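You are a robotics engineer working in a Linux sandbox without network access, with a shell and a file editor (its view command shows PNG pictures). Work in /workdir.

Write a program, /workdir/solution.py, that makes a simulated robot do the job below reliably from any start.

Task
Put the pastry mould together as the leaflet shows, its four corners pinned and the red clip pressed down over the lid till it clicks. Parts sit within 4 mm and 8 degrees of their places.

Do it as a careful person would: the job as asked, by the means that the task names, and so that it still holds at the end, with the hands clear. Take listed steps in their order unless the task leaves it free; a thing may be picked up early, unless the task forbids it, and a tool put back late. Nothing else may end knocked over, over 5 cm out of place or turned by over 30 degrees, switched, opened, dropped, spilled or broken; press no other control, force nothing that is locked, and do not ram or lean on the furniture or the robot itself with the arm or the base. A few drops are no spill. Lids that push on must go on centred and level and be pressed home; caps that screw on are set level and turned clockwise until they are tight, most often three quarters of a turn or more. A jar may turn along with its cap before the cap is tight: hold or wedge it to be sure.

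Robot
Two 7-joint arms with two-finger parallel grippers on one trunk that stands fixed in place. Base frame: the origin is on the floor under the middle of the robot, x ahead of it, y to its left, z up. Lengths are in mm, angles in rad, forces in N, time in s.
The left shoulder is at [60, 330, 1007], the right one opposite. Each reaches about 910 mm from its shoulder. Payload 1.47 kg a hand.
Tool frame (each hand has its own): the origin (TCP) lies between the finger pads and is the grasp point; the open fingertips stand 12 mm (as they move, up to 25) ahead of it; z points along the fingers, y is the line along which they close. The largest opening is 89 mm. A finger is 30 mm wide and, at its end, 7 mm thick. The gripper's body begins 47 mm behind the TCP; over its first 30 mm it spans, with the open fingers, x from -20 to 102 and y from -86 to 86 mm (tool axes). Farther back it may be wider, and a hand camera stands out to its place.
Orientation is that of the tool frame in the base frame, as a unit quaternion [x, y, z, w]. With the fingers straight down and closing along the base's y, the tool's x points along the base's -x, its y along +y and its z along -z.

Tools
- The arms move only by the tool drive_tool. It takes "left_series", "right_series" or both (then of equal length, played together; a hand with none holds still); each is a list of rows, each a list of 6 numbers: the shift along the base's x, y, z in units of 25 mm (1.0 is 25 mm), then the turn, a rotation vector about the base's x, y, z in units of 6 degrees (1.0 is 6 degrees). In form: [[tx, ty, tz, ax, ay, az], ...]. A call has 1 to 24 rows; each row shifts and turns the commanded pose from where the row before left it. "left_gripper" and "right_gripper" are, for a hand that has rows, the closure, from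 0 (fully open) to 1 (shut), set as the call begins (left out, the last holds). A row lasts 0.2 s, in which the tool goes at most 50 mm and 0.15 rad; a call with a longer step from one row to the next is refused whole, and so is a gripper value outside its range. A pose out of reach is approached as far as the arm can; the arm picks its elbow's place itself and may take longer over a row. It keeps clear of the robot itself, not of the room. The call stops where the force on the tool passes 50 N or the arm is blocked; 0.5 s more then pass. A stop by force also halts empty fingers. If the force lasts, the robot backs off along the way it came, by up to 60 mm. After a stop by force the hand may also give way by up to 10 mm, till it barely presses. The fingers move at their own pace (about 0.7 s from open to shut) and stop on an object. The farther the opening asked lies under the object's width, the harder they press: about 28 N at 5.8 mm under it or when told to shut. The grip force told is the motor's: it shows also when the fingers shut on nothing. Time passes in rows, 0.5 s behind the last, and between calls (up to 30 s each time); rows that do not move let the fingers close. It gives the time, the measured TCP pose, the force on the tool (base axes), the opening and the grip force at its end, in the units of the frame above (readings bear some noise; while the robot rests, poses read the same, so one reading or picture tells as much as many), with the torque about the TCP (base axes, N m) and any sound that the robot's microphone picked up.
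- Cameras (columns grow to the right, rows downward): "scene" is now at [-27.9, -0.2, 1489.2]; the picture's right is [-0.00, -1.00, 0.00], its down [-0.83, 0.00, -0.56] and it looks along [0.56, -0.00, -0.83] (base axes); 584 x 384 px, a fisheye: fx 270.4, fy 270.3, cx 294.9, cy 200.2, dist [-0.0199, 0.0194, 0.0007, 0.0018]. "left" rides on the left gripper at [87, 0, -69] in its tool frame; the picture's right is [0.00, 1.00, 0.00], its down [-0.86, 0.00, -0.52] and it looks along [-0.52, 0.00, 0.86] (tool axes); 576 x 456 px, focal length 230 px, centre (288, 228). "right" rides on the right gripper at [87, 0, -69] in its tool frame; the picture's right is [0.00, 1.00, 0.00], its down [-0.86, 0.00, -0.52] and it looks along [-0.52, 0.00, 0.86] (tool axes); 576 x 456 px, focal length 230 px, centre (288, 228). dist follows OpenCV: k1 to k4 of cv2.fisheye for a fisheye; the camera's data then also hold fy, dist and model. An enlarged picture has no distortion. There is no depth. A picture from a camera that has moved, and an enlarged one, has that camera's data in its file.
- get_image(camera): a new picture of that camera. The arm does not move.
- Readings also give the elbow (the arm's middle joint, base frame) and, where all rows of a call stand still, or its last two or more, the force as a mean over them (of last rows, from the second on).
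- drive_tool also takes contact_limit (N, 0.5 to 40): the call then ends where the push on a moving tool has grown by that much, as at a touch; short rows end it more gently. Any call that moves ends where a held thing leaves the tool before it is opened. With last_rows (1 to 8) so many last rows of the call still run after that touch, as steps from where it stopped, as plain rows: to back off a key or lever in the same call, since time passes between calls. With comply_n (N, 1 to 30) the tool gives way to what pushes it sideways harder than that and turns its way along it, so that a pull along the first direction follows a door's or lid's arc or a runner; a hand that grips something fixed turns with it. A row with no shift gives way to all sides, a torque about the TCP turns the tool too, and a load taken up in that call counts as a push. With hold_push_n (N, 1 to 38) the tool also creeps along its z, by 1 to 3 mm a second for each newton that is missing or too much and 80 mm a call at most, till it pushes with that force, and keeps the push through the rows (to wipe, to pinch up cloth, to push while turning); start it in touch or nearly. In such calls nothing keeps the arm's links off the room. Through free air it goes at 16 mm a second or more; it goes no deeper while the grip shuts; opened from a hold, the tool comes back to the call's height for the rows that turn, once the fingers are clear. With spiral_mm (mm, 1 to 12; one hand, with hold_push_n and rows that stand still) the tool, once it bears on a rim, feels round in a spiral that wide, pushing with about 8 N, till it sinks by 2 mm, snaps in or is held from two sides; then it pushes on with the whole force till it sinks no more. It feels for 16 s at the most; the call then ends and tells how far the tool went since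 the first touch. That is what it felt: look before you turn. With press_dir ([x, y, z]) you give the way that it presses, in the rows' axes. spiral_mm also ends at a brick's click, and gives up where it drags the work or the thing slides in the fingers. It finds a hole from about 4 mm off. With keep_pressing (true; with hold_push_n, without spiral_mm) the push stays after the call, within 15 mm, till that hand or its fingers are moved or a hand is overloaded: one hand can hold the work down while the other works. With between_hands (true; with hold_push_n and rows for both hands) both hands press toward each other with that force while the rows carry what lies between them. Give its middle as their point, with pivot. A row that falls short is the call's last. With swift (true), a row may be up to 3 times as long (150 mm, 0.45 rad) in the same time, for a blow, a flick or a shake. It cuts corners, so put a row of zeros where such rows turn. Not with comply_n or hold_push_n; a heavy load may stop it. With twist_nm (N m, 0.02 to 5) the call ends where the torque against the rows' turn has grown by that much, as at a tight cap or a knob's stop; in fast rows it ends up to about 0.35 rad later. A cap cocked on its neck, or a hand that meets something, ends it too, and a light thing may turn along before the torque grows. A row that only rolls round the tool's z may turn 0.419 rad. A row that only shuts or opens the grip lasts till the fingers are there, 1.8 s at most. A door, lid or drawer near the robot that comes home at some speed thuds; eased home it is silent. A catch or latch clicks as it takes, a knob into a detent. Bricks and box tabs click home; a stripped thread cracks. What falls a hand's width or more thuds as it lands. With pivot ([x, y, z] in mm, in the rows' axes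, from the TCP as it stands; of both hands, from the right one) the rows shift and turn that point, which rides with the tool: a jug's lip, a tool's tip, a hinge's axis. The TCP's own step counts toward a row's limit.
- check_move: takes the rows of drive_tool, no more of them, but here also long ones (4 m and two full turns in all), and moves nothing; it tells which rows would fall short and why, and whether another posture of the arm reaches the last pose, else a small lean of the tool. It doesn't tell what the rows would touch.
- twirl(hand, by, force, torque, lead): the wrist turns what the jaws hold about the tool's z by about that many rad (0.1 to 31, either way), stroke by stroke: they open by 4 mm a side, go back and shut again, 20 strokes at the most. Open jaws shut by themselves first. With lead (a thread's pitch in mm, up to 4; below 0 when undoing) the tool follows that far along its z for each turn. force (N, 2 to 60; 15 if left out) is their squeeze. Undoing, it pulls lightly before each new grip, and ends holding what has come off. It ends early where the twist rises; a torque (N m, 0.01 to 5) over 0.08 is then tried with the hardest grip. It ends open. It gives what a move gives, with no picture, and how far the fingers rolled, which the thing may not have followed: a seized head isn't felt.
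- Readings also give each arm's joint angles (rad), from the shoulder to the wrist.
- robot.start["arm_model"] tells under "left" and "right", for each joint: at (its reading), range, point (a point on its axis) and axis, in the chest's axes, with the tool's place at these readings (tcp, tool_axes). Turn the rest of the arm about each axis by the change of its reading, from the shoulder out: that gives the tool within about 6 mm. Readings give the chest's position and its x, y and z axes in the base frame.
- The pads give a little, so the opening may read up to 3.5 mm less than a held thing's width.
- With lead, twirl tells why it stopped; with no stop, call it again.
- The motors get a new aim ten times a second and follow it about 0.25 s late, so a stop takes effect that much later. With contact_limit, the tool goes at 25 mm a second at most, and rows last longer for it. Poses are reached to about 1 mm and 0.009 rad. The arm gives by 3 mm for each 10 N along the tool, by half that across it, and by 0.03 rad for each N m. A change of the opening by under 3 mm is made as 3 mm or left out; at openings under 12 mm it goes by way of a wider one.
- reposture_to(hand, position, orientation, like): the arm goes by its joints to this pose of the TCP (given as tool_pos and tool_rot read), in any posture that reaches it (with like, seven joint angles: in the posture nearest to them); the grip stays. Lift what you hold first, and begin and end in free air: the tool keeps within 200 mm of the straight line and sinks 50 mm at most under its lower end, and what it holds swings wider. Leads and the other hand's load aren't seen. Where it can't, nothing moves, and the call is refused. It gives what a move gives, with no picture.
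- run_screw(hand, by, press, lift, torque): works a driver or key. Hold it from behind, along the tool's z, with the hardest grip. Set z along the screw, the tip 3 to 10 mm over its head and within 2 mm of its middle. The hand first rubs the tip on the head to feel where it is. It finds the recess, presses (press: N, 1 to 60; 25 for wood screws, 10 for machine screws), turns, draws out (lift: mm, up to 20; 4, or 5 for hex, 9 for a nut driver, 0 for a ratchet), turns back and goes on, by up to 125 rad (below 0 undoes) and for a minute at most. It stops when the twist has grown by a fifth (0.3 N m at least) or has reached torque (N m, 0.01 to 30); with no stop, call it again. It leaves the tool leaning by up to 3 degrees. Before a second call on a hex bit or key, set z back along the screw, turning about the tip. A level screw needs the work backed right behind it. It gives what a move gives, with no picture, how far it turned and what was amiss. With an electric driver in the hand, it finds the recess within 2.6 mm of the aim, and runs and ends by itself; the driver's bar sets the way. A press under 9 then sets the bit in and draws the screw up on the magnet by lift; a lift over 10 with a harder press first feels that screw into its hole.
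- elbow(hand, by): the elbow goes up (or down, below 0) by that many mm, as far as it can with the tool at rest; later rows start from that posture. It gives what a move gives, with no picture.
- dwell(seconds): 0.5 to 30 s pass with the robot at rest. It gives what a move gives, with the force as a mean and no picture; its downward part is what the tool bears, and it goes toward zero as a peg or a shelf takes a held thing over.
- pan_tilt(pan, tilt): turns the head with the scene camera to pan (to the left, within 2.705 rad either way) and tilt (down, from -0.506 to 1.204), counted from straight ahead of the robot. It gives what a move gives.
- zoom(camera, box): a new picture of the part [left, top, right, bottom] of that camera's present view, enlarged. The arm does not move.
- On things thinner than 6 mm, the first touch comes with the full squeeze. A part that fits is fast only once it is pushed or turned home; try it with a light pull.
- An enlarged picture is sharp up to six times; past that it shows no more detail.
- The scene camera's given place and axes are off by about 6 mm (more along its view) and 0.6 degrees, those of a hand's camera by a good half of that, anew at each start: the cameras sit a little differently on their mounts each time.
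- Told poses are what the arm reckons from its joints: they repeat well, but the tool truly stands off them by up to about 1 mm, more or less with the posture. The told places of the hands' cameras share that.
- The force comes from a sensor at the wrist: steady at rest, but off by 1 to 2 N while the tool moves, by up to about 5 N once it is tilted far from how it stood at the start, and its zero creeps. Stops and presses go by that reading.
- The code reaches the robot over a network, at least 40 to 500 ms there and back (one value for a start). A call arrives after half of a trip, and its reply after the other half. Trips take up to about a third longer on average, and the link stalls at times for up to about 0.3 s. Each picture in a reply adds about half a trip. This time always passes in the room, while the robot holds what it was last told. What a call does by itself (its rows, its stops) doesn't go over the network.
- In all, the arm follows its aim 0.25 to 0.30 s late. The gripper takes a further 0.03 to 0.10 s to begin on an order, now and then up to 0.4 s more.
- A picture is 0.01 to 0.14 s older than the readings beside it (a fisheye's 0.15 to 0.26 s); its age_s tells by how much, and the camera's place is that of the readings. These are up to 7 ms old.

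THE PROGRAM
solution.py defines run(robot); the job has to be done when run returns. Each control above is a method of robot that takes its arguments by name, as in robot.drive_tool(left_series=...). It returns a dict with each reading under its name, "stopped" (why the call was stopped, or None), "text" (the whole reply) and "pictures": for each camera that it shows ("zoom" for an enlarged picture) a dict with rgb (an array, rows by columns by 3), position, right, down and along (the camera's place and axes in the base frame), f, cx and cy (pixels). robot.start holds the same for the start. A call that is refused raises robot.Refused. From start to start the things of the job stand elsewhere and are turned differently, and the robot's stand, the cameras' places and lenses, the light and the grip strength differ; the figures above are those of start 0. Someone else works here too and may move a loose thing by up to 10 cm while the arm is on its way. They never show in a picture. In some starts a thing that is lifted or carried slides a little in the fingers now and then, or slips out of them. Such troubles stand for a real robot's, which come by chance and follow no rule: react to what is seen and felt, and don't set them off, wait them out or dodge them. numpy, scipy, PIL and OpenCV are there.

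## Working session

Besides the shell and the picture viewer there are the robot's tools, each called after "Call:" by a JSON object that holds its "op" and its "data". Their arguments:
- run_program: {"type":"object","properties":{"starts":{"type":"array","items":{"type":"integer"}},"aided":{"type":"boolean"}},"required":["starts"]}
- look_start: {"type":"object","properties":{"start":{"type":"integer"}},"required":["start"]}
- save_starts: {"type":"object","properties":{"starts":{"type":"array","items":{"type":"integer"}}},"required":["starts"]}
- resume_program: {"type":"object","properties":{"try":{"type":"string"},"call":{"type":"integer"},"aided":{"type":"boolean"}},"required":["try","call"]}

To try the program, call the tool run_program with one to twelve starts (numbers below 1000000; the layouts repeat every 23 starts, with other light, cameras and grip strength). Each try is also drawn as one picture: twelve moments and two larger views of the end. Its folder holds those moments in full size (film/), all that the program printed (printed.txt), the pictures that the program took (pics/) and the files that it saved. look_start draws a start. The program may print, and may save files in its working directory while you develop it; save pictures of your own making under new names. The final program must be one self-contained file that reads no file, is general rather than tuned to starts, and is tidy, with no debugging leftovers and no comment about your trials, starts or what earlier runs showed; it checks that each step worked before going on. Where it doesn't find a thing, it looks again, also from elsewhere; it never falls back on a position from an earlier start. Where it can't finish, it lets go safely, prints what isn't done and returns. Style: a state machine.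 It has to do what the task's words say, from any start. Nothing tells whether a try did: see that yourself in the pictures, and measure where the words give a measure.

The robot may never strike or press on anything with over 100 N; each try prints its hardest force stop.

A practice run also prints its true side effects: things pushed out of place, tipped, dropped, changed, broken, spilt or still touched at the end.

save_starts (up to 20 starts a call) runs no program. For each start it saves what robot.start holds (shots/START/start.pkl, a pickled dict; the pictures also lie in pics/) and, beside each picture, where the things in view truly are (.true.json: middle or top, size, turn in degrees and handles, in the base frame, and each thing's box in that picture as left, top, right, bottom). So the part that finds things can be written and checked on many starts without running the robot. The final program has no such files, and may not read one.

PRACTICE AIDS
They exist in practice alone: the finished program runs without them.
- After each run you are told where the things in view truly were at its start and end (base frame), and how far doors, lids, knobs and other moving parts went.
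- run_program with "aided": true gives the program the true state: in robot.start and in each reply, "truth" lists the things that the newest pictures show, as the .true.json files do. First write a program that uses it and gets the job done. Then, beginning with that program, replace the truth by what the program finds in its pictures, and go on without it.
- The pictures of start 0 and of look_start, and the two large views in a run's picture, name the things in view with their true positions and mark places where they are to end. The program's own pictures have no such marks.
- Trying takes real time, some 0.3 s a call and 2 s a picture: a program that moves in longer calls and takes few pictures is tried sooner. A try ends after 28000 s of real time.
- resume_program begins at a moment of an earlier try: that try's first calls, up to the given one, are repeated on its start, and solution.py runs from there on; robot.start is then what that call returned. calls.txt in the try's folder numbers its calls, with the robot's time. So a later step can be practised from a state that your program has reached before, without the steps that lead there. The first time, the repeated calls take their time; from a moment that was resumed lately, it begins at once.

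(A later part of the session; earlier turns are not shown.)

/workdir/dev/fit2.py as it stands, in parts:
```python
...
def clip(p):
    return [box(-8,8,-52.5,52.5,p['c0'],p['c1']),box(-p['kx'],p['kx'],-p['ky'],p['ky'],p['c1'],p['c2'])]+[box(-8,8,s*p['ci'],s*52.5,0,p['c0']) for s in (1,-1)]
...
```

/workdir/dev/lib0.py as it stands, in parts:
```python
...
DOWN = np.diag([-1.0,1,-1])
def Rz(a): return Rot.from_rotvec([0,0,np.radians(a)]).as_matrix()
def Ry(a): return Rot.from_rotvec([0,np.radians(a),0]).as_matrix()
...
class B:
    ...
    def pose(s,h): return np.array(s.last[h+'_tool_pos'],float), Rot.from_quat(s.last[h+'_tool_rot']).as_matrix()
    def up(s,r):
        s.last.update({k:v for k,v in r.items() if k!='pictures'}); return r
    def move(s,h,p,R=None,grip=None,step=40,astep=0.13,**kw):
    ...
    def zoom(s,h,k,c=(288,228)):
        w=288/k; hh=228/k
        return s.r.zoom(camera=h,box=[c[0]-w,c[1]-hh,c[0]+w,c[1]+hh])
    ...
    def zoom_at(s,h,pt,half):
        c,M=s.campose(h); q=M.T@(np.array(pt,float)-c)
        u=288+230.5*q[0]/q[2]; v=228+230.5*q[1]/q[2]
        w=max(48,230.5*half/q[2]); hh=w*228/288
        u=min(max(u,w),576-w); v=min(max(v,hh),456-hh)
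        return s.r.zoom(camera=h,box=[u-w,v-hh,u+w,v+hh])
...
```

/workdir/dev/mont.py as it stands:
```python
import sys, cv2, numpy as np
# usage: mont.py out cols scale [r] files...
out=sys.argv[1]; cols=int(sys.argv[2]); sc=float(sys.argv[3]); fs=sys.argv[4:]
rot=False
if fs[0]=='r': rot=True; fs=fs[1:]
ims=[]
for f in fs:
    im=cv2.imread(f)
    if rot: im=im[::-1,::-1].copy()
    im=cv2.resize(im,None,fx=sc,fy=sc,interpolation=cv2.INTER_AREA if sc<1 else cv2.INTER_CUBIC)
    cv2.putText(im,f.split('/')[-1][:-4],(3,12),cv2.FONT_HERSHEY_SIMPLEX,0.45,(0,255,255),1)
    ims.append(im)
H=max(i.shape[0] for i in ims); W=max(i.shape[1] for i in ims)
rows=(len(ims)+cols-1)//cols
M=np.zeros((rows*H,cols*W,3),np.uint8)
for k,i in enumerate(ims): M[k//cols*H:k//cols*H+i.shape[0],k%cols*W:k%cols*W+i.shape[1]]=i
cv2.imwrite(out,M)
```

View /tmp/m.png

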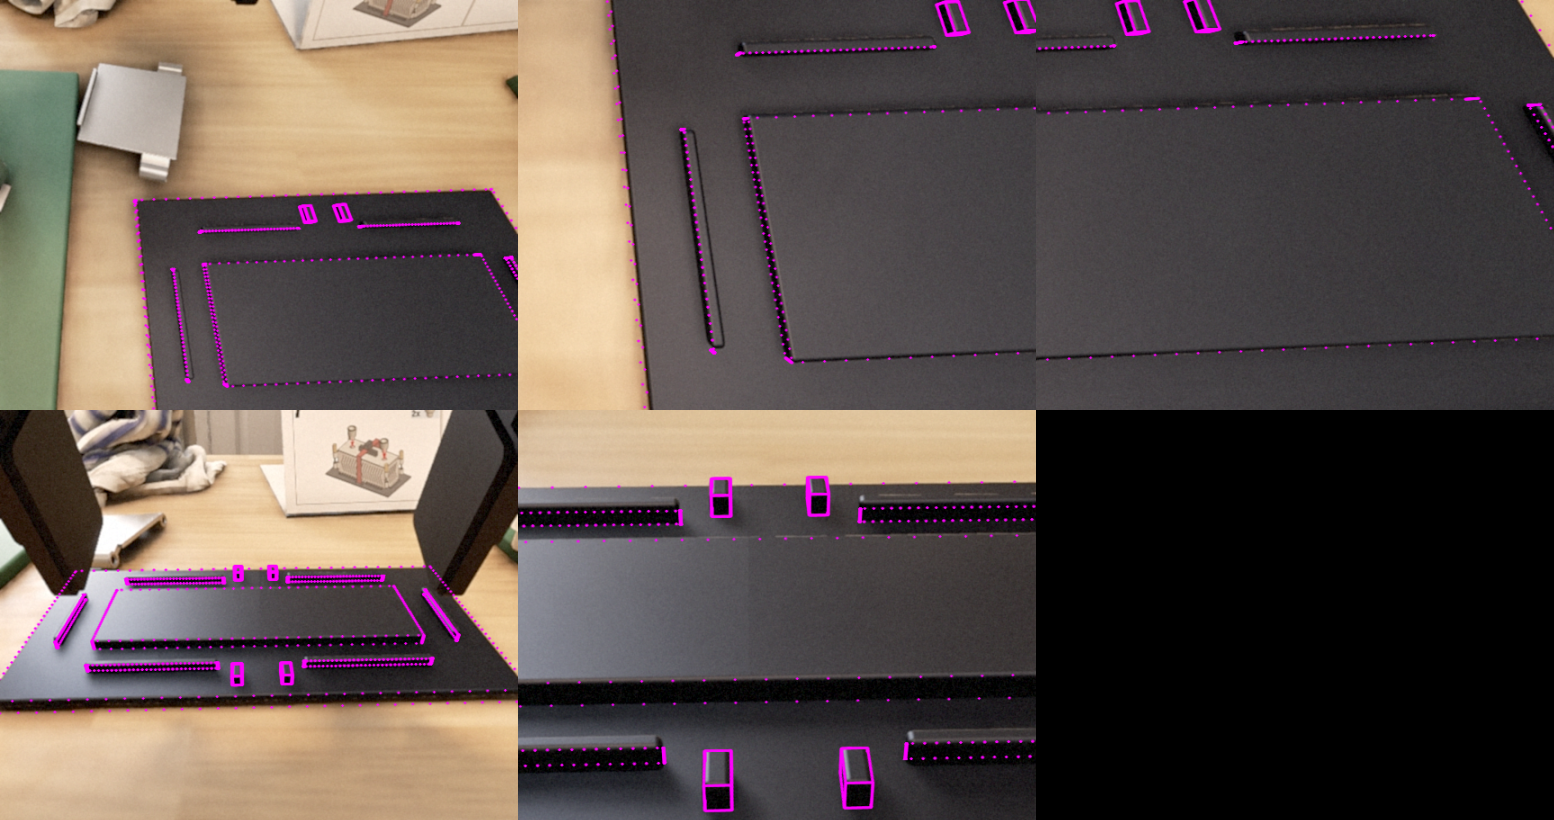

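View /tmp/m2.png

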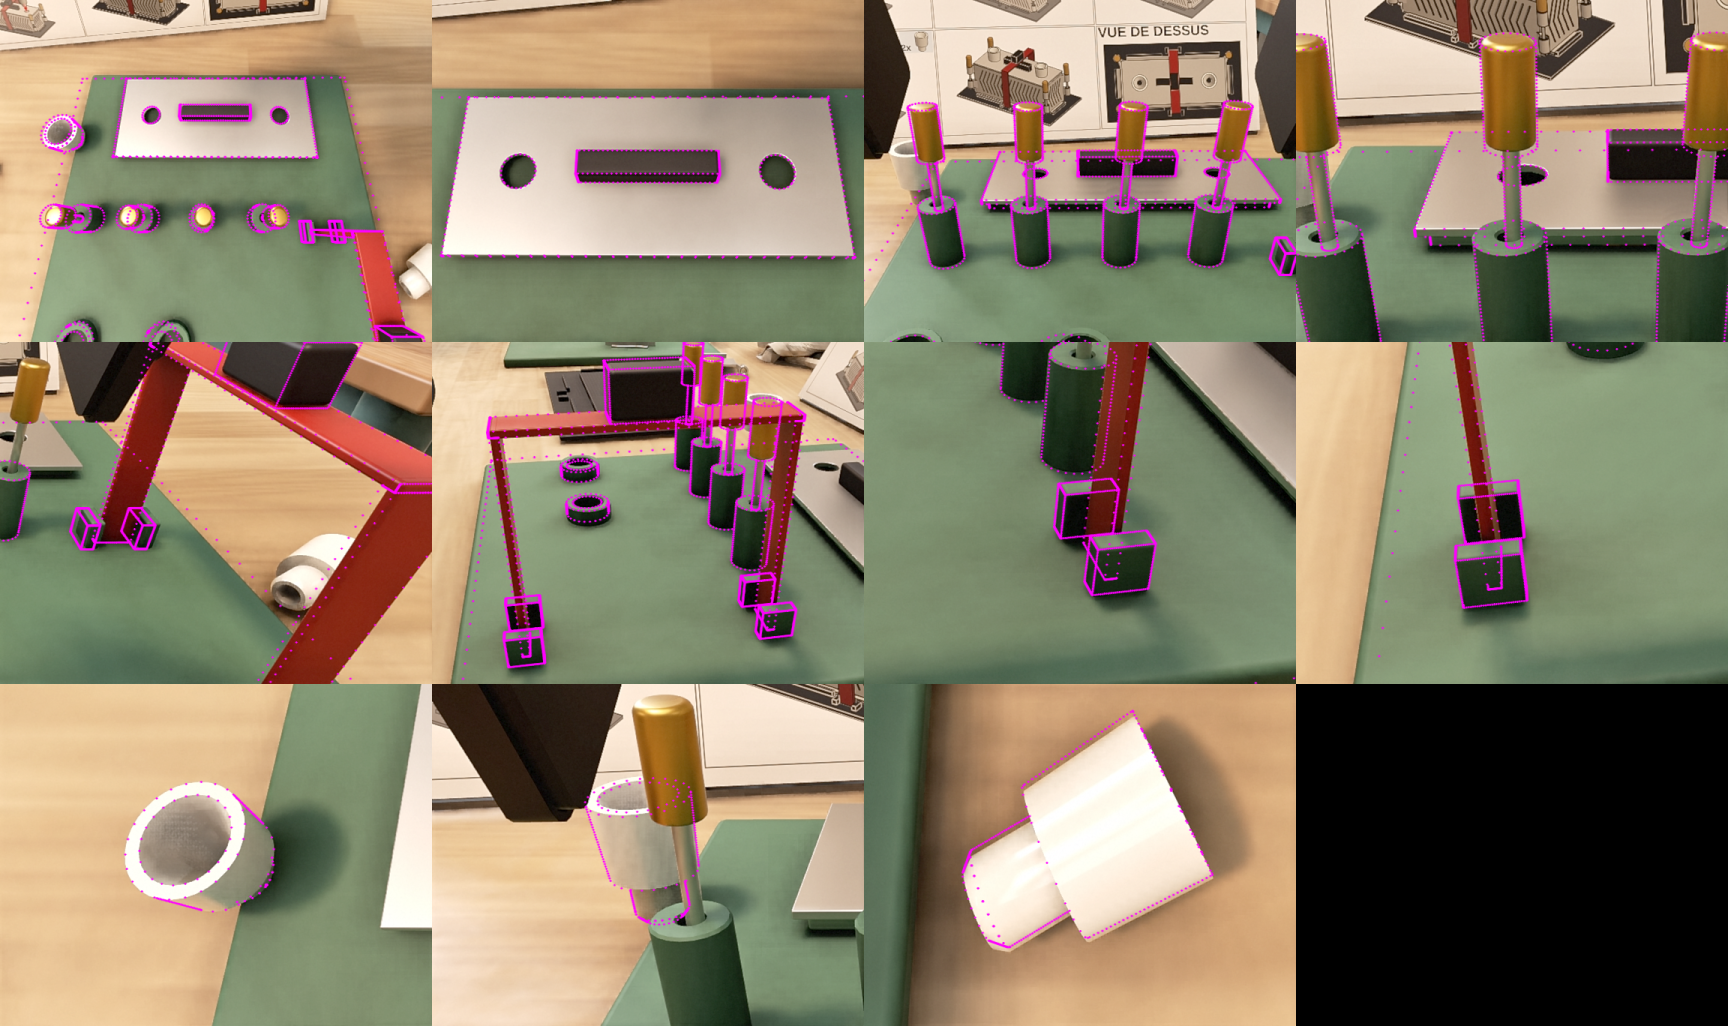

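```bash
cd /workdir
cat dev/lib0.py > solution.py; cat >> solution.py <<'EOF'
def run(robot):
    b=B(robot); L='left'; Rr='right'
    def show(r,h,tag):
        print(tag,r['clock'],r[h+'_tool_pos'],'F',r[h+'_ft_force'],'M',r[h+'_moment'],'gap',r[h+'_finger_gap'],r[h+'_gripper_force'],'q',r[h+'_joint angles'],r['stopped'])
    r=robot.check_move(left_series=[[20,0,0,0,0,0],[-20,0,0,0,0,0],[0,0,0,0,0,15],[0,0,0,0,0,-40]]); print(r['text']); print(r.keys())
    r=robot.check_move(left_series=[[1,0,0,0,0,0]]); print(r['text']); print(r.keys())
    b.move(L,[400,120,900],Rz(-90)@DOWN)
    for g in (0,0.1,0.2,0.4,0.7,0.9,1.0):
        r=b.up(robot.drive_tool(left_series=[[0]*6]*3,left_gripper=g))
        b.move(L,[400,120,775])
        r=b.move(L,[400,120,745],contact_limit=3,step=2)
        show(r,L,'touch %s'%g)
        if g==0: print(r['text'])
        b.move(L,[400,120,790])
    b.move(L,[400,120,950],Rz(-90)@DOWN)
    b.move(Rr,[400,-300,1000],DOWN)
    b.move(Rr,[400,-200,1000],Rz(90)@DOWN)
    r=b.move(Rr,[400,-100,1000],Rz(90)@Ry(-50)@DOWN); show(r,Rr,'obs')
    for g,a in ((0,0),(0.3,0),(0.9,0),(0.9,-90)):
        r=b.move(L,[400,120,950],Rz(a)@DOWN,grip=g); b.up(robot.dwell(seconds=1)); show(b.last,L,'pose')
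        b.zoom_at(Rr,[400,120,1010],130)
    r=b.move(Rr,[400,-300,1000],Rz(90)@DOWN)
    T={t['name']:t for t in robot.start['truth']}
    x,y,_=T['mould sole']['centre']
    b.move(L,[x,y,900],Rz(-90)@DOWN,grip=0.25)
    b.move(L,[x,y,785])
    r=b.move(L,[x,y,755],contact_limit=3,step=2); show(r,L,'sole touch')
    p=b.pose(L)[0]
    b.move(L,p+[0,0,4]); r=b.up(robot.drive_tool(left_series=[[0]*6]*5,left_gripper=1)); show(r,L,'sole grip')
    b.move(L,p+[0,0,14]); r=b.up(robot.dwell(seconds=1)); show(r,L,'sole lifted')
    b.move(L,[400,50,p[2]+14],step=15); r=b.move(L,[400,50,p[2]-3],step=2,contact_limit=5); show(r,L,'down')
    r=b.up(robot.drive_tool(left_series=[[0]*6]*3,left_gripper=0.2))
    b.move(L,[400,50,900])
    for n,(x,y,a) in enumerate(((638,382,-90),(564,421,86))):
        b.move(L,[x,y,900],Rz(-90)@DOWN,grip=0.6)
        b.move(L,[x,y,820]); r=b.up(robot.dwell(seconds=1)); show(r,L,'before')
        r=b.up(robot.drive_tool(left_series=[[0]*6]*5,left_gripper=1)); show(r,L,'grip')
        b.move(L,[x,y,840]); r=b.up(robot.dwell(seconds=1)); show(r,L,'lifted')
        robot.get_image(camera='left')
        r=b.move(L,[x,y,812],step=2,contact_limit=4); show(r,L,'down')
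        r=b.up(robot.drive_tool(left_series=[[0]*6]*3,left_gripper=0.6))
        b.move(L,[x,y,900])
EOF
```

```text
(no output)
```

Call:
{"op": "run_program", "data": {"starts": [3], "aided": true}}

```text
start 3: the program ran to its end; ended at 155 s after 103 calls; force stops 0; side effects: none; picture: runs/005_start3/film.png
truly, at the start (base frame, mm): mould sole middle [590.0, 95.0, 746.0], turned -90.0 degrees; long mould wall middle [526.0, 484.0, 787.0], turned -91.0 degrees; short mould wall middle [533.0, 335.0, 787.0], turned 174.0 degrees; long mould wall middle [638.0, 382.0, 787.0], turned -90.0 degrees; short mould wall middle [564.0, 421.0, 787.0], turned 86.0 degrees; corner pin middle [615.0, -97.0, 792.0], turned -90.0 degrees; corner pin middle [615.0, -142.0, 792.0], turned -90.0 degrees; corner pin middle [615.0, -187.0, 792.0], turned -90.0 degrees; corner pin middle [615.0, -232.0, 792.0], turned -90.0 degrees; mould lid middle [698.0, -195.0, 763.0], turned -90.0 degrees; pastry chimney middle [611.0, -57.0, 758.0], turned 105.0 degrees; pastry chimney middle [563.0, -162.0, 770.0], turned 136.0 degrees; lid clip middle [555.0, -280.0, 805.0], turned -90.0 degrees; mould wall board middle [619.0, 374.0, 746.0], turned -96.0 degrees
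truly, at the end (base frame, mm): mould sole middle [590.0, 95.0, 746.0], turned -90.0 degrees; long mould wall middle [526.0, 484.0, 787.0], turned -91.0 degrees; short mould wall middle [533.0, 335.0, 787.0], turned 174.0 degrees; long mould wall middle [638.0, 382.0, 787.0], turned -90.0 degrees; short mould wall middle [564.0, 421.0, 787.0], turned 86.0 degrees; corner pin middle [615.0, -97.0, 792.0], turned -90.0 degrees; corner pin middle [615.0, -142.0, 792.0], turned -90.0 degrees; corner pin middle [615.0, -187.0, 792.0], turned -90.0 degrees; corner pin middle [615.0, -232.0, 792.0], turned -90.0 degrees; mould lid middle [698.0, -195.0, 763.0], turned -90.0 degrees; pastry chimney middle [611.0, -57.0, 758.0], turned 105.0 degrees; pastry chimney middle [563.0, -162.0, 770.0], turned 136.0 degrees; lid clip middle [555.0, -280.0, 805.0], turned -90.0 degrees; mould wall board middle [619.0, 374.0, 746.0], turned -96.0 degrees; mould lid board middle [610.0, -195.0, 762.0], turned -90.0 degrees
e tool got
obs 66.4 [400.5, -99.4, 1000.2] F [0.3, 0.1, 0.1] M [-0.02, 0.01, 0.05] gap 88.8 0.0 q [-0.033, -0.363, 0.215, 2.496, 1.089, 1.141, 1.175] None
pose 70.9 [399.5, 120.2, 949.9] F [0.0, 0.1, -0.2] M [0.0, -0.01, -0.01] gap 88.8 0.1 q [2.363, -1.499, -1.075, 2.192, -1.204, 1.925, -1.646] None
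pose 73.6 [400.3, 120.2, 950.0] F [0.0, 0.2, 0.0] M [-0.03, -0.01, 0.0] gap 62.0 0.0 q [2.354, -1.504, -1.072, 2.201, -1.213, 1.918, -1.648] None
pose 76.8 [400.2, 119.8, 950.0] F [0.0, 0.2, 0.0] M [-0.03, 0.0, 0.0] gap 9.6 0.0 q [2.365, -1.496, -1.077, 2.187, -1.203, 1.925, -1.648] None
pose 81.9 [399.5, 119.4, 949.9] F [0.1, -0.1, -0.2] M [0.03, 0.01, 0.0] gap 9.6 0.0 q [2.786, -2.019, -0.702, 2.164, -1.527, 2.519, -3.065] None
sole touch 94.2 [409.0, 114.6, 934.2] F [-0.1, 0.1, 0.0] M [0.0, -0.02, 0.0] gap 66.7 0.1 q [2.756, -2.019, -0.761, 2.145, -1.559, 2.477, -3.061] None
sole grip 97.4 [409.0, 114.5, 938.4] F [0.1, 0.0, 0.1] M [0.01, 0.02, 0.0] gap 0.0 22.7 q [2.738, -1.99, -0.777, 2.136, -1.532, 2.452, -3.056] None
sole lifted 99.9 [408.9, 114.7, 948.0] F [0.0, 0.0, -0.1] M [0.0, -0.01, 0.0] gap 0.0 22.7 q [2.728, -1.946, -0.782, 2.119, -1.496, 2.431, -3.049] None
down 104.0 [399.2, 50.0, 931.4] F [0.2, 0.0, 0.0] M [0.01, 0.0, 0.0] gap 0.0 22.3 q [2.67, -1.667, -1.058, 2.065, -1.384, 2.072, -3.019] None
before 110.8 [410.6, 66.5, 899.4] F [0.2, -0.1, 0.0] M [0.02, 0.03, -0.01] gap 35.3 0.1 q [2.705, -1.911, -0.986, 2.114, -1.569, 2.243, -3.06] None
grip 112.9 [411.7, 66.5, 899.5] F [0.2, 0.0, 0.0] M [0.0, 0.03, -0.01] gap 0.0 22.4 q [2.705, -1.911, -0.988, 2.112, -1.571, 2.241, -3.063] None
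lifted 115.4 [411.9, 67.4, 899.4] F [0.2, -0.1, -0.2] M [0.0, 0.03, 0.01] gap 0.0 22.4 q [2.702, -1.911, -0.988, 2.114, -1.569, 2.241, -3.063] None
down 129.3 [423.8, 107.0, 891.8] F [0.0, -0.1, 0.0] M [0.03, 0.0, 0.0] gap 0.0 21.5 q [2.663, -2.019, -0.923, 2.15, -1.63, 2.361, -3.058] None
before 135.3 [425.3, 115.3, 892.9] F [0.1, -0.1, 0.1] M [0.03, 0.01, -0.01] gap 36.0 0.1 q [2.641, -2.019, -0.922, 2.159, -1.621, 2.365, -3.061] None
grip 137.4 [425.3, 115.3, 892.9] F [0.2, 0.0, 0.1] M [0.0, 0.02, 0.0] gap 0.0 22.7 q [2.641, -2.019, -0.922, 2.159, -1.621, 2.365, -3.061] None
lifted 139.9 [425.2, 118.3, 891.9] F [0.0, 0.0, 0.1] M [0.0, -0.03, 0.0] gap 0.0 22.3 q [2.63, -2.023, -0.923, 2.166, -1.621, 2.367, -3.067] None
down 152.2 [429.5, 155.0, 885.1] F [0.0, 0.1, 0.0] M [0.0, -0.01, -0.01] gap 0.0 22.9 q [2.513, -2.018, -0.958, 2.204, -1.595, 2.363, -3.063] None
```

```bash
cd /workdir; R=$(ls -d runs/* | tail -1); cat $R/printed.txt | cut -c1-330 | grep -v '^right_\|^chest\|^head'; python3 dev/mont.py /tmp/m.png 3 0.9 r $(ls $R/pics/*.png | tail -n +4)
```

```text
left hand would fall short: row 1, 2, 4 (row 1: the arm is stretched; short by 216.0 mm and 0.0 rad; another posture of the arm reaches the last pose)
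dict_keys(['stopped', 'text', 'left hand would fall short', 'truth', 'pictures'])
every row is in reach
dict_keys(['stopped', 'text', 'every row is in reach', 'truth', 'pictures'])
touch 0 16.6 [393.1, 121.6, 841.5] F [0.3, -0.1, 0.1] M [0.01, 0.03, -0.01] gap 88.8 0.1 q [2.356, -1.861, -1.227, 2.347, -1.538, 2.032, -3.063] None
clock: 16.6
left_tool_pos: [393.1, 121.6, 841.5]
left_tool_rot: [0.66, 0.751, 0.003, -0.008]
left_ft_force: [0.3, -0.1, 0.1]
left_moment: [0.01, 0.03, -0.01]
left_finger_gap: 88.8
left_gripper_force: 0.1
left_joint angles: [2.356, -1.861, -1.227, 2.347, -1.538, 2.032, -3.063]
left_elbow: [297.0, 497.0, 940.0]
left joints allow a turn about the tool's z of: [0.0, -6.109]
STOP stopped in row 13 (left hand): the force on the tool changed by as much as was asked; the commanded pose now lies on the row's line, as far along as the tool got
touch 0.1 28.6 [400.4, 125.7, 756.7] F [-0.3, 0.0, 1.3] M [0.01, -0.05, 0.01] gap 79.9 0.2 q [2.243, -1.428, -1.618, 2.368, -1.491, 1.463, -3.061] stopped in row 13 (left hand): the force on the tool changed by as much as was asked; the commanded pose now lies on the row's line, as far along as the tool got
STOP stopped in row 10 (left hand): the force on the tool changed by as much as was asked; the commanded pose now lies on the row's line, as far along as the tool got
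touch 0.2 34.4 [400.7, 120.7, 759.5] F [-0.4, 0.2, 0.9] M [-0.01, -0.02, 0.01] gap 71.0 0.0 q [2.258, -1.419, -1.613, 2.358, -1.48, 1.459, -3.054] stopped in row 10 (left hand): the force on the tool changed by as much as was asked; the commanded pose now lies on the row's line, as far along as the tool got
STOP stopped in row 9 (left hand): the force on the tool changed by as much as was asked; the commanded pose now lies on the row's line, as far along as the tool got
touch 0.4 40.1 [400.9, 119.7, 763.4] F [0.1, 0.1, 0.5] M [0.0, 0.03, -0.01] gap 52.8 0.0 q [2.262, -1.415, -1.604, 2.356, -1.47, 1.463, -3.056] stopped in row 9 (left hand): the force on the tool changed by as much as was asked; the commanded pose now lies on the row's line, as far along as the tool got
STOP stopped in row 7 (left hand): the force on the tool changed by as much as was asked; the commanded pose now lies on the row's line, as far along as the tool got
touch 0.7 45.3 [400.7, 120.1, 766.1] F [-0.1, 0.0, 0.2] M [-0.01, -0.01, 0.01] gap 26.7 0.1 q [2.258, -1.412, -1.597, 2.358, -1.463, 1.466, -3.056] stopped in row 7 (left hand): the force on the tool changed by as much as was asked; the commanded pose now lies on the row's line, as far along as the tool got
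STOP stopped in row 7 (left hand): the force on the tool changed by as much as was asked; the commanded pose now lies on the row's line, as far along as the tool got
touch 0.9 51.0 [399.6, 120.0, 765.7] F [0.0, 0.0, 0.2] M [-0.01, 0.0, -0.01] gap 7.9 0.1 q [2.258, -1.396, -1.602, 2.361, -1.456, 1.45, -3.056] stopped in row 7 (left hand): the force on the tool changed by as much as was asked; the commanded pose now lies on the row's line, as far along as the tool got
STOP stopped in row 8 (left hand): the force on the tool changed by as much as was asked; the commanded pose now lies on the row's line, as far along as the tool got
touch 1.0 56.4 [399.7, 119.7, 764.9] F [-0.1, 0.2, 0.4] M [-0.01, 0.02, 0.0] gap 0.0 22.7 q [2.26, -1.401, -1.602, 2.36, -1.461, 1.454, -3.054] stopped in row 8 (left hand): the force on the tool changed by as much as was asked; the commanded pose now lies on the row's line, as far along as the tool got
obs 66.4 [400.5, -99.4, 1000.2] F [0.3, 0.1, 0.1] M [-0.02, 0.01, 0.05] gap 88.8 0.0 q [-0.033, -0.363, 0.215, 2.496, 1.089, 1.141, 1.175] None
pose 70.9 [399.5, 120.2, 949.9] F [0.0, 0.1, -0.2] M [0.0, -0.01, -0.01] gap 88.8 0.1 q [2.363, -1.499, -1.075, 2.192, -1.204, 1.925, -1.646] None
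pose 73.6 [400.3, 120.2, 950.0] F [0.0, 0.2, 0.0] M [-0.03, -0.01, 0.0] gap 62.0 0.0 q [2.354, -1.504, -1.072, 2.201, -1.213, 1.918, -1.648] None
pose 76.8 [400.2, 119.8, 950.0] F [0.0, 0.2, 0.0] M [-0.03, 0.0, 0.0] gap 9.6 0.0 q [2.365, -1.496, -1.077, 2.187, -1.203, 1.925, -1.648] None
pose 81.9 [399.5, 119.4, 949.9] F [0.1, -0.1, -0.2] M [0.03, 0.01, 0.0] gap 9.6 0.0 q [2.786, -2.019, -0.702, 2.164, -1.527, 2.519, -3.065] None
sole touch 94.2 [409.0, 114.6, 934.2] F [-0.1, 0.1, 0.0] M [0.0, -0.02, 0.0] gap 66.7 0.1 q [2.756, -2.019, -0.761, 2.145, -1.559, 2.477, -3.061] None
sole grip 97.4 [409.0, 114.5, 938.4] F [0.1, 0.0, 0.1] M [0.01, 0.02, 0.0] gap 0.0 22.7 q [2.738, -1.99, -0.777, 2.136, -1.532, 2.452, -3.056] None
sole lifted 99.9 [408.9, 114.7, 948.0] F [0.0, 0.0, -0.1] M [0.0, -0.01, 0.0] gap 0.0 22.7 q [2.728, -1.946, -0.782, 2.119, -1.496, 2.431, -3.049] None
down 104.0 [399.2, 50.0, 931.4] F [0.2, 0.0, 0.0] M [0.01, 0.0, 0.0] gap 0.0 22.3 q [2.67, -1.667, -1.058, 2.065, -1.384, 2.072, -3.019] None
before 110.8 [410.6, 66.5, 899.4] F [0.2, -0.1, 0.0] M [0.02, 0.03, -0.01] gap 35.3 0.1 q [2.705, -1.911, -0.986, 2.114, -1.569, 2.243, -3.06] None
grip 112.9 [411.7, 66.5, 899.5] F [0.2, 0.0, 0.0] M [0.0, 0.03, -0.01] gap 0.0 22.4 q [2.705, -1.911, -0.988, 2.112, -1.571, 2.241, -3.063] None
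lifted 115.4 [411.9, 67.4, 899.4] F [0.2, -0.1, -0.2] M [0.0, 0.03, 0.01] gap 0.0 22.4 q [2.702, -1.911, -0.988, 2.114, -1.569, 2.241, -3.063] None
down 129.3 [423.8, 107.0, 891.8] F [0.0, -0.1, 0.0] M [0.03, 0.0, 0.0] gap 0.0 21.5 q [2.663, -2.019, -0.923, 2.15, -1.63, 2.361, -3.058] None
before 135.3 [425.3, 115.3, 892.9] F [0.1, -0.1, 0.1] M [0.03, 0.01, -0.01] gap 36.0 0.1 q [2.641, -2.019, -0.922, 2.159, -1.621, 2.365, -3.061] None
grip 137.4 [425.3, 115.3, 892.9] F [0.2, 0.0, 0.1] M [0.0, 0.02, 0.0] gap 0.0 22.7 q [2.641, -2.019, -0.922, 2.159, -1.621, 2.365, -3.061] None
lifted 139.9 [425.2, 118.3, 891.9] F [0.0, 0.0, 0.1] M [0.0, -0.03, 0.0] gap 0.0 22.3 q [2.63, -2.023, -0.923, 2.166, -1.621, 2.367, -3.067] None
down 152.2 [429.5, 155.0, 885.1] F [0.0, 0.1, 0.0] M [0.0, -0.01, -0.01] gap 0.0 22.9 q [2.513, -2.018, -0.958, 2.204, -1.595, 2.363, -3.063] None
```

View /tmp/m.png

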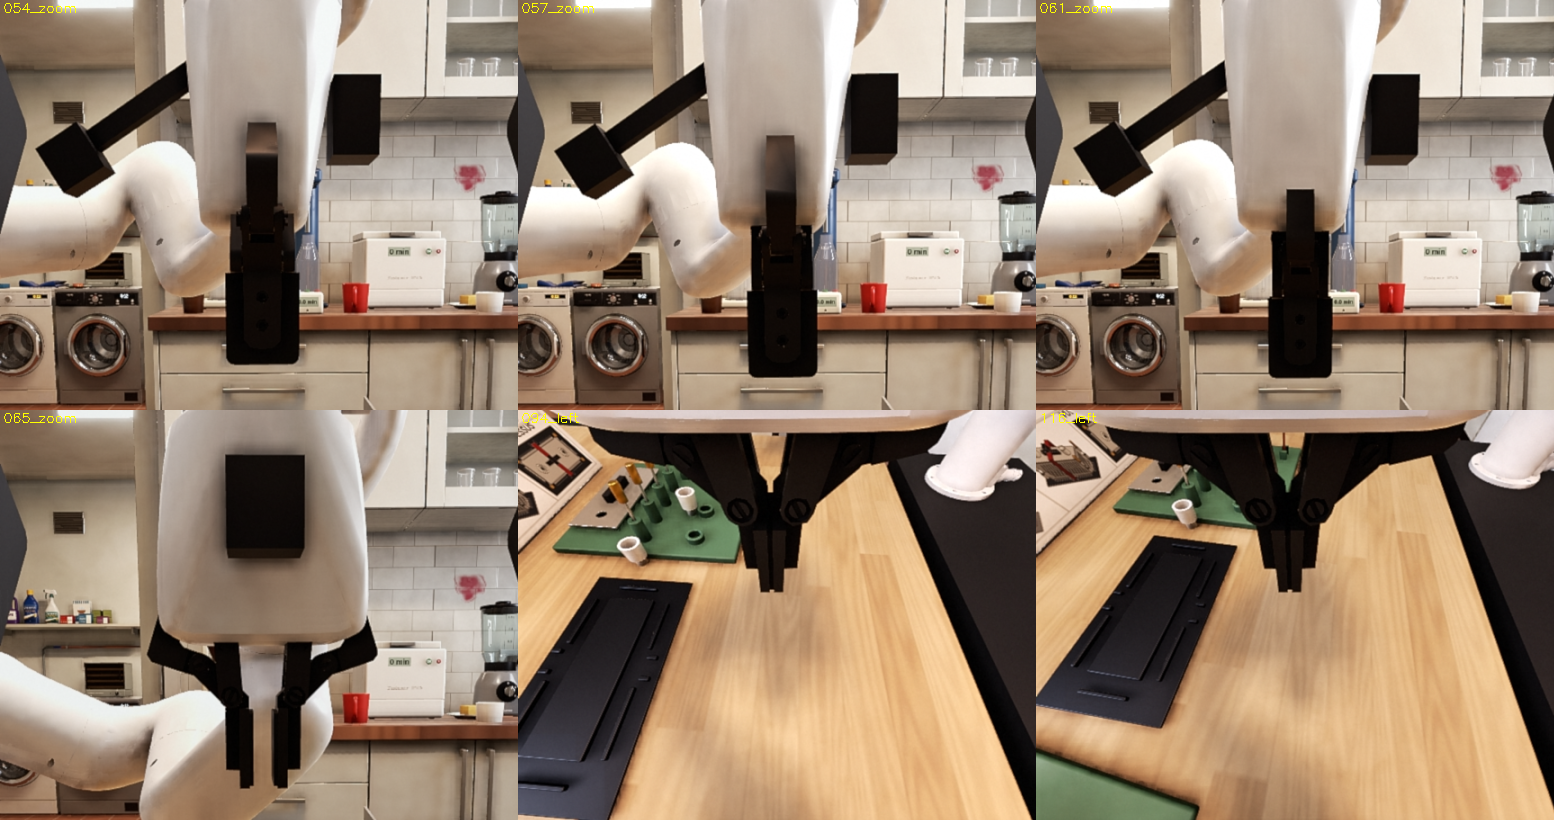

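```bash
cd /workdir
mkdir -p dev/src; cat > dev/src/00_base.py <<'EOF'
"""Put the pastry mould together as its leaflet shows.

Lengths are in mm, angles in rad unless a name says degrees, and poses are 4x4 matrices
in the robot's base frame.
"""
import itertools
import math

import cv2
import numpy as np
from scipy import ndimage
from scipy.spatial.transform import Rotation

# ---------------------------------------------------------------- poses

X, Y, Z = np.eye(3)
DEG = math.pi / 180


def pose(p=(0, 0, 0), rot=None):
    T = np.eye(4)
    T[:3, 3] = p
    if rot is not None:
        T[:3, :3] = rot
    return T


def spin(vector):
    return Rotation.from_rotvec(vector).as_matrix()


def turn(axis, degrees):
    return pose(rot=spin(np.asarray(axis, float) * degrees * DEG))


def rotvec(rot):
    return Rotation.from_matrix(rot).as_rotvec()


def inv(T):
    return pose(-T[:3, :3].T @ T[:3, 3], T[:3, :3].T)


def apply(T, points):
    return np.asarray(points, float) @ T[:3, :3].T + T[:3, 3]


def shifted(T, by):
    return pose(by) @ T


def unit(v):
    return v / (np.linalg.norm(v, axis=-1, keepdims=True) + 1e-12)


def yaw_of(T):
    return math.atan2(T[1, 0], T[0, 0]) / DEG


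def tilt_of(T):
    return math.acos(np.clip(T[2, 2], -1, 1)) / DEG


def frame(p, y, z):
    """The pose at p with the given z axis, its y axis as near to y as can be."""
    z = unit(np.asarray(z, float))
    x = unit(np.cross(y, z))
    return pose(p, np.column_stack([x, np.cross(z, x), z]))


def apart(A, B):
    """Distance in mm and angle in degrees between two poses."""
    return (float(np.linalg.norm(A[:3, 3] - B[:3, 3])),
            float(np.linalg.norm(rotvec(A[:3, :3].T @ B[:3, :3]))) / DEG)


def downward(p, yaw, lean=0.0):
    """A tool pose with the fingers down and the camera looking toward yaw (degrees)."""
    return pose(p) @ turn(Z, yaw) @ turn(Y, 180 - lean)


EOF
cat > dev/src/10_kin.py <<'EOF'
# ---------------------------------------------------------------- arm kinematics

class Chain:
    """One arm's kinematics, for many postures at once."""

    def __init__(self, model, chest):
        self.rest = np.array(model["at"])
        self.low, self.high = np.array(model["range"]).T
        self.points = apply(chest, model["point"])
        self.axes = unit(np.array(model["axis"]) @ chest[:3, :3].T)
        tool = Rotation.from_matrix(np.array(model["tool_axes"]).T).as_matrix()
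        self.tool = chest @ pose(model["tcp"], tool)
        self.shoulder = self.points[0]
        self.cross = [np.cross(np.eye(3), axis) for axis in self.axes]

    def forward(self, q):
        """Tool poses, and each joint's place and axis."""
        rot, shift = np.tile(np.eye(3), (len(q), 1, 1)), np.zeros((len(q), 3))
        points, axes = [], []
        for j, K in enumerate(self.cross):
            points.append(rot @ self.points[j] + shift)
            axes.append(rot @ self.axes[j])
            a = (q[:, j] - self.rest[j])[:, None, None]
            rot = rot @ (np.eye(3) + np.sin(a) * K + (1 - np.cos(a)) * (K @ K))
            shift = points[-1] - rot @ self.points[j]
        T = np.tile(np.eye(4), (len(q), 1, 1))
        T[:, :3, :3], T[:, :3, 3] = rot, shift
        return T @ self.tool, np.stack(points, 1), np.stack(axes, 1)

    def solve(self, goals, q, steps, ease=0.0):
        """Least-motion steps toward the goals; ease draws the elbow up on the way."""
        q = np.array(q, float)
        for step in range(steps + 1):
            T, points, axes = self.forward(q)
            error = np.hstack([(goals[:, :3, 3] - T[:, :3, 3]) / 300,
                               rotvec(goals[:, :3, :3] @ T[:, :3, :3].transpose(0, 2, 1))])
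            if step == steps:
                return q, np.linalg.norm(error, axis=1) * 300
            J = np.concatenate([np.cross(axes, T[:, None, :3, 3] - points) / 300, axes], 2)
            Jt = J.transpose(0, 2, 1)
            wish = np.zeros_like(q)
            if step < steps - 5:
                wish[:, 2] = -ease * q[:, 2]
            rest = error[..., None] - Jt @ wish[..., None]
            dq = wish + (J @ np.linalg.solve(Jt @ J + 4e-4 * np.eye(6), rest))[..., 0]
            q += dq / np.maximum(1, np.abs(dq).max(1, keepdims=True) / 0.35)
            q[:, :6] = np.clip(q[:, :6], self.low[:6], self.high[:6])

    def postures(self, goals):
        """Elbow-up joint angles for the goals, and how much room each leaves (rad; < 0: none)."""
        goals = np.asarray(goals)
        way = goals[:, :3, 3] - 200 * goals[:, :3, 2] - self.shoulder
        q = np.tile([0, 0.2, 0, 1.6, 0, 1.4, 0], (len(goals), 1))
        q[:, 0] = np.arctan2(way[:, 1], way[:, 0]) * np.sign(self.axes[0, 2])
        T, _, axes = self.forward(q)
        off = Rotation.from_matrix(goals[:, :3, :3] @ T[:, :3, :3].transpose(0, 2, 1)).as_quat()
        q[:, 6] = 2 * np.arctan2((off[:, :3] * axes[:, 6]).sum(1), off[:, 3])
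        q, miss = self.solve(goals, q, 30, ease=0.6)
        q[:, 6] = (q[:, 6] + math.pi) % (2 * math.pi) - math.pi
        return q, np.where(miss < 0.7, self.room(q), -1.0)

    def room(self, q):
        """The least distance (rad) to a joint's stop or to the stretched arm."""
        stops = np.minimum(q - self.low, self.high - q).min(1)
        return np.minimum(stops, q[:, 3] - 0.45)


EOF
cat > dev/build.py <<'EOF'
import glob,sys
parts=sorted(glob.glob('/workdir/dev/src/*.py'))
src=''.join(open(p).read() for p in parts)
for e in sys.argv[1:]: src+='\n\n'+open(e).read()
open('/workdir/solution.py','w').write(src.rstrip()+'\n')
compile(src,'solution.py','exec')
print(len(src.splitlines()),'lines')
EOF
python3 dev/build.py; cat > /tmp/t.py <<'EOF'
import sys,time; sys.path.insert(0,'/workdir')
from solution import *
import pickle
np.set_printoptions(precision=2,suppress=True,linewidth=150)
st=pickle.load(open('shots/3/start.pkl','rb'))
chest=pose(st['chest position'],np.array(st['chest axes']).T)
for h in ('left','right'):
    c=Chain(st['arm_model'][h],chest)
    s=1 if h=='left' else -1
    G=[downward([400,0,800],y) for y in (0,90,180,-90)]+[downward([x,330*s,765],180) for x in (300,700,740,760,770,780)]+[downward([830,330*s,765],180,-20),downward([450,200*s,800],90,-50),downward([450,200*s,800],-90,-50),downward([450,200*s,800],0,-50),downward([450,0,950],-90*s,90)]
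    t=time.time(); q,room=c.postures(G); print(time.time()-t)
    T,pts,_=c.forward(q)
    for g,a,b,p in zip(G,q,room,pts): print(g[:3,3],g[:3,2],a,round(b,2),p[3].round())
qq=np.array([[2.356, -1.861, -1.227, 2.347, -1.538, 2.032, -3.063]]); print(Chain(st['arm_model']['left'],chest).forward(qq)[0][0])
EOF
python3 /tmp/t.py
```

```text
148 lines
0.01462244987487793
[400.   0. 800.] [ 0.  0. -1.] [ 0.77  0.28 -0.    2.22 -0.    0.64 -2.37] 0.68 [ 154.  239. 1274.]
[400.   0. 800.] [ 0.  0. -1.] [ 0.77  0.28 -0.    2.22 -0.    0.64 -0.8 ] 0.94 [ 154.  239. 1274.]
[400.   0. 800.] [-0.  0. -1.] [ 0.77  0.28 -0.    2.22 -0.    0.64  0.77] 0.94 [ 154.  239. 1274.]
[400.   0. 800.] [ 0. -0. -1.] [ 0.77  0.28 -0.    2.22 -0.    0.64  2.34] 0.71 [ 154.  239. 1274.]
[300. 330. 765.] [-0.  0. -1.] [-0.   -0.29 -0.    3.06  0.    0.37 -0.  ] 0.1 [  27.  330. 1303.]
[700. 330. 765.] [-0.  0. -1.] [-0.    0.82 -0.    1.44 -0.    0.89 -0.  ] 0.99 [ 310.  330. 1169.]
[740. 330. 765.] [-0.  0. -1.] [-0.    0.98 -0.    1.15 -0.    1.01 -0.  ] 0.7 [ 332.  330. 1127.]
[760. 330. 765.] [-0.  0. -1.] [-0.    1.08 -0.    0.96 -0.    1.1  -0.  ] 0.51 [ 344.  330. 1098.]
[770. 330. 765.] [-0.  0. -1.] [-0.    1.15 -0.    0.83 -0.    1.16 -0.  ] 0.38 [ 349.  330. 1078.]
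[780. 330. 765.] [-0.  0. -1.] [-0.    1.25 -0.    0.64 -0.    1.24 -0.  ] 0.19 [ 355.  330. 1048.]
[830. 330. 765.] [ 0.34 -0.   -0.94] [-0.    1.1  -0.    1.05 -0.    0.64 -0.  ] 0.6 [ 345.  330. 1093.]
[450. 200. 800.] [-0.   -0.77 -0.64] [-0.05  0.25  0.    2.42  1.17  0.98 -2.56] 0.49 [ 184.  336. 1277.]
[450. 200. 800.] [-0.    0.77 -0.64] [ 0.66  0.49 -0.    2.02 -0.67  1.33  2.64] 0.41 [ 205.  217. 1241.]
[450. 200. 800.] [-0.77  0.   -0.64] [ 0.22  0.74  0.    1.56  0.17  1.7  -2.98] 0.08 [ 291.  279. 1187.]
[450.   0. 950.] [ 0. -1.  0.] [0.23 0.26 0.   2.36 1.77 1.46 0.5 ] 0.79 [ 183.  301. 1276.]
0.01380467414855957
[400.   0. 800.] [ 0.  0. -1.] [ 0.77  0.28  0.    2.22 -0.    0.64 -2.37] 0.68 [ 154. -239. 1274.]
[400.   0. 800.] [ 0.  0. -1.] [ 0.77  0.28  0.    2.22 -0.    0.64  2.34] 0.71 [ 154. -239. 1274.]
[400.   0. 800.] [-0.  0. -1.] [ 0.77  0.28  0.    2.22 -0.    0.64  0.77] 0.94 [ 154. -239. 1274.]
[400.   0. 800.] [ 0. -0. -1.] [ 0.77  0.28  0.    2.22 -0.    0.64 -0.8 ] 0.94 [ 154. -239. 1274.]
[ 300. -330.  765.] [-0.  0. -1.] [ 0.   -0.29  0.    3.06  0.    0.37  0.  ] 0.1 [  27. -330. 1303.]
[ 700. -330.  765.] [-0.  0. -1.] [ 0.    0.82  0.    1.44 -0.    0.89  0.  ] 0.99 [ 310. -330. 1169.]
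[ 740. -330.  765.] [-0.  0. -1.] [ 0.    0.98  0.    1.15 -0.    1.01  0.  ] 0.7 [ 332. -330. 1127.]
[ 760. -330.  765.] [-0.  0. -1.] [ 0.    1.08  0.    0.96 -0.    1.1   0.  ] 0.51 [ 343. -330. 1097.]
[ 770. -330.  765.] [-0.  0. -1.] [ 0.    1.15  0.    0.83 -0.    1.16  0.  ] 0.38 [ 349. -330. 1077.]
[ 780. -330.  765.] [-0.  0. -1.] [ 0.    1.26  0.    0.64 -0.    1.25  0.  ] 0.19 [ 355. -330. 1048.]
[ 830. -330.  765.] [ 0.34 -0.   -0.94] [ 0.    1.1  -0.    1.05 -0.    0.64  0.  ] 0.6 [ 345. -330. 1093.]
[ 450. -200.  800.] [-0.   -0.77 -0.64] [ 0.66  0.49 -0.    2.02 -0.67  1.33  2.64] 0.41 [ 205. -217. 1241.]
[ 450. -200.  800.] [-0.    0.77 -0.64] [-0.05  0.25  0.    2.42  1.17  0.98 -2.56] 0.49 [ 184. -337. 1277.]
[ 450. -200.  800.] [-0.77  0.   -0.64] [ 0.22  0.74  0.    1.56  0.17  1.7  -2.98] 0.08 [ 291. -279. 1187.]
[450.   0. 950.] [0. 1. 0.] [0.23 0.26 0.   2.36 1.77 1.46 0.5 ] 0.8 [ 183. -301. 1276.]
[[ -0.13   0.99  -0.01 393.14]
 [  0.99   0.13   0.02 121.17]
 [  0.02  -0.01  -1.   841.39]
 [  0.     0.     0.     1.  ]]
```

```bash
cd /workdir; cat > dev/exp_lib.py <<'EOF'
np.set_printoptions(precision=2,suppress=True,linewidth=170)
class XA:
    def __init__(s,robot,h,last):
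        s.r=robot; s.h=h; s.last=last
        st=robot.start
        s.c=Chain(st['arm_model'][h],pose(st['chest position'],np.array(st['chest axes']).T))
    def up(s,r): s.last.update(r); return r
    @property
    def T(s): return pose(s.last[s.h+'_tool_pos'],Rotation.from_quat(s.last[s.h+'_tool_rot']).as_matrix())
    @property
    def q(s): return np.array(s.last[s.h+'_joint angles'])
    def show(s,tag,G=None):
        r=s.last;h=s.h
        e='' if G is None else 'err %s %s'%(s.T[:3,3]-G[:3,3],rotvec(s.T[:3,:3]@G[:3,:3].T)/DEG)
        print(tag,r['clock'],r[h+'_tool_pos'],e,'F',r[h+'_ft_force'],'M',r[h+'_moment'],'gap',r[h+'_finger_gap'],r[h+'_gripper_force'],(r['stopped'] or '')[:60])
    def go(s,G):
        q,room=s.c.postures([G])
        if room[0]<0: print('NO IK',G[:3,3])
        try: r=s.up(s.r.reposture_to(hand=s.h,position=list(G[:3,3]),orientation=list(Rotation.from_matrix(G[:3,:3]).as_quat()),like=list(q[0])))
        except s.r.Refused as e: print('refused',e); return
        if np.abs(s.q-q[0]).max()>0.1: print('dq',s.q-q[0])
        return r
    def line(s,G,step=30,gap=None,still=0,**kw):
        T=s.T; d=G[:3,3]-T[:3,3]; w=rotvec(G[:3,:3]@T[:3,:3].T)
        n=max(1,math.ceil(max(np.linalg.norm(d)/step,np.linalg.norm(w)/0.12)))
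        rows=[list(d/n/25)+list(w/DEG/n/6)]*n+[[0]*6]*still
        for k in range(0,len(rows),24):
            a={s.h+'_series':rows[k:k+24]}
            if gap is not None: a[s.h+'_gripper']=float(np.clip(1-gap/88.8,0,1))
            r=s.up(s.r.drive_tool(**a,**kw))
            if r['stopped']: break
        return r
    def grip(s,gap): return s.up(s.r.drive_tool(**{s.h+'_series':[[0]*6]*3,s.h+'_gripper':float(np.clip(1-gap/88.8,0,1))}))
    def zoom_at(s,pt,half):
        T=s.T; c=apply(T,[87,0,-69]); M=T[:3,:3]@np.array([[0,1,0],[-0.855,0,-0.5186],[-0.5186,0,0.855]]).T
        q=M.T@(np.array(pt,float)-c)
        u=288+230.5*q[0]/q[2]; v=228+230.5*q[1]/q[2]
        w=min(max(48,230.5*half/q[2]),288); hh=w*228/288
        u=min(max(u,w),576-w); v=min(max(v,hh),456-hh)
        return s.r.zoom(camera=s.h,box=[u-w,v-hh,u+w,v+hh])
def scene_zoom(robot,pt,half):
    p=robot.start['pictures']['scene']
    q=np.array([p['right'],p['down'],p['along']])@(np.array(pt,float)-p['position'])
    r=np.hypot(q[0],q[1]); th=np.arctan2(r,q[2]); k=p['dist']
    td=th*(1+k[0]*th**2+k[1]*th**4+k[2]*th**6+k[3]*th**8)
    u=p['cx']+p['f']*td*q[0]/r; v=p['cy']+p['fy']*td*q[1]/r; w=p['f']*half/np.linalg.norm(q)
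    return robot.zoom(camera='scene',box=[u-w,v-w,u+w,v+w])
EOF
cat > /tmp/e.py <<'EOF'
def run(robot):
    last=dict(robot.start); L=XA(robot,'left',last); R=XA(robot,'right',last)
    T={t['name']:t for t in robot.start['truth']}
    x,y,_=T['mould sole']['centre']
    G=downward([400,-350,1000],180); r=R.go(G); R.show('rep',G); print(r['text'][-300:])
    G=downward([x,y,900],90); L.go(G); L.show('rep',G)
    for i in range(2): L.line(G); L.show('corr',G)
    L.line(G,still=2); L.show('corr still',G)
    G=downward([x,y,785],90); L.line(G,gap=66); L.show('down',G)
    for i in range(2): L.line(G); L.show('corr',G)
    L.line(downward([x,y,755],90),contact_limit=3,step=2); L.show('touch')
    G=shifted(L.T,[0,0,3]); L.line(G); L.show('up',G); L.grip(0); L.show('grip',G)
    G=shifted(G,[0,0,12]); L.line(G,still=3); L.show('lift',G)
    G[:2,3]=[372,0]; L.line(G,step=15,still=3); L.show('carried',G)
    L.line(shifted(G,[0,0,-16]),step=2,contact_limit=4); L.show('down')
    L.grip(66); L.line(shifted(L.T,[0,0,120]))
    for n,(x,y,a,gx,gy,ga) in enumerate(((638,382,-90,372+35,0,-90),(564,421,86,372,-90,180))):
        G=downward([x,y,900],a); L.go(G); L.show('rep',G)
        G=downward([x,y,822],a); L.line(G,gap=30,still=3); L.show('before',G)
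        L.grip(0); L.show('grip',G)
        G=shifted(G,[0,0,90]); L.line(G,still=3); L.show('lifted',G)
        robot.get_image(camera='left')
        G=downward([gx,gy,912],ga); L.go(G); L.show('rep',G)
        G=downward([gx,gy,830],ga); L.line(G,still=2); L.show('hover',G)
        L.zoom_at([gx,gy,770],110); scene_zoom(robot,[gx,gy,780],130)
        L.line(shifted(G,[0,0,-20]),step=2,contact_limit=4); L.show('down')
        L.grip(25); L.line(shifted(L.T,[0,0,90]))
    scene_zoom(robot,[372,0,780],130)
EOF
python3 dev/build.py dev/exp_lib.py /tmp/e.py
```

```text
227 lines
```

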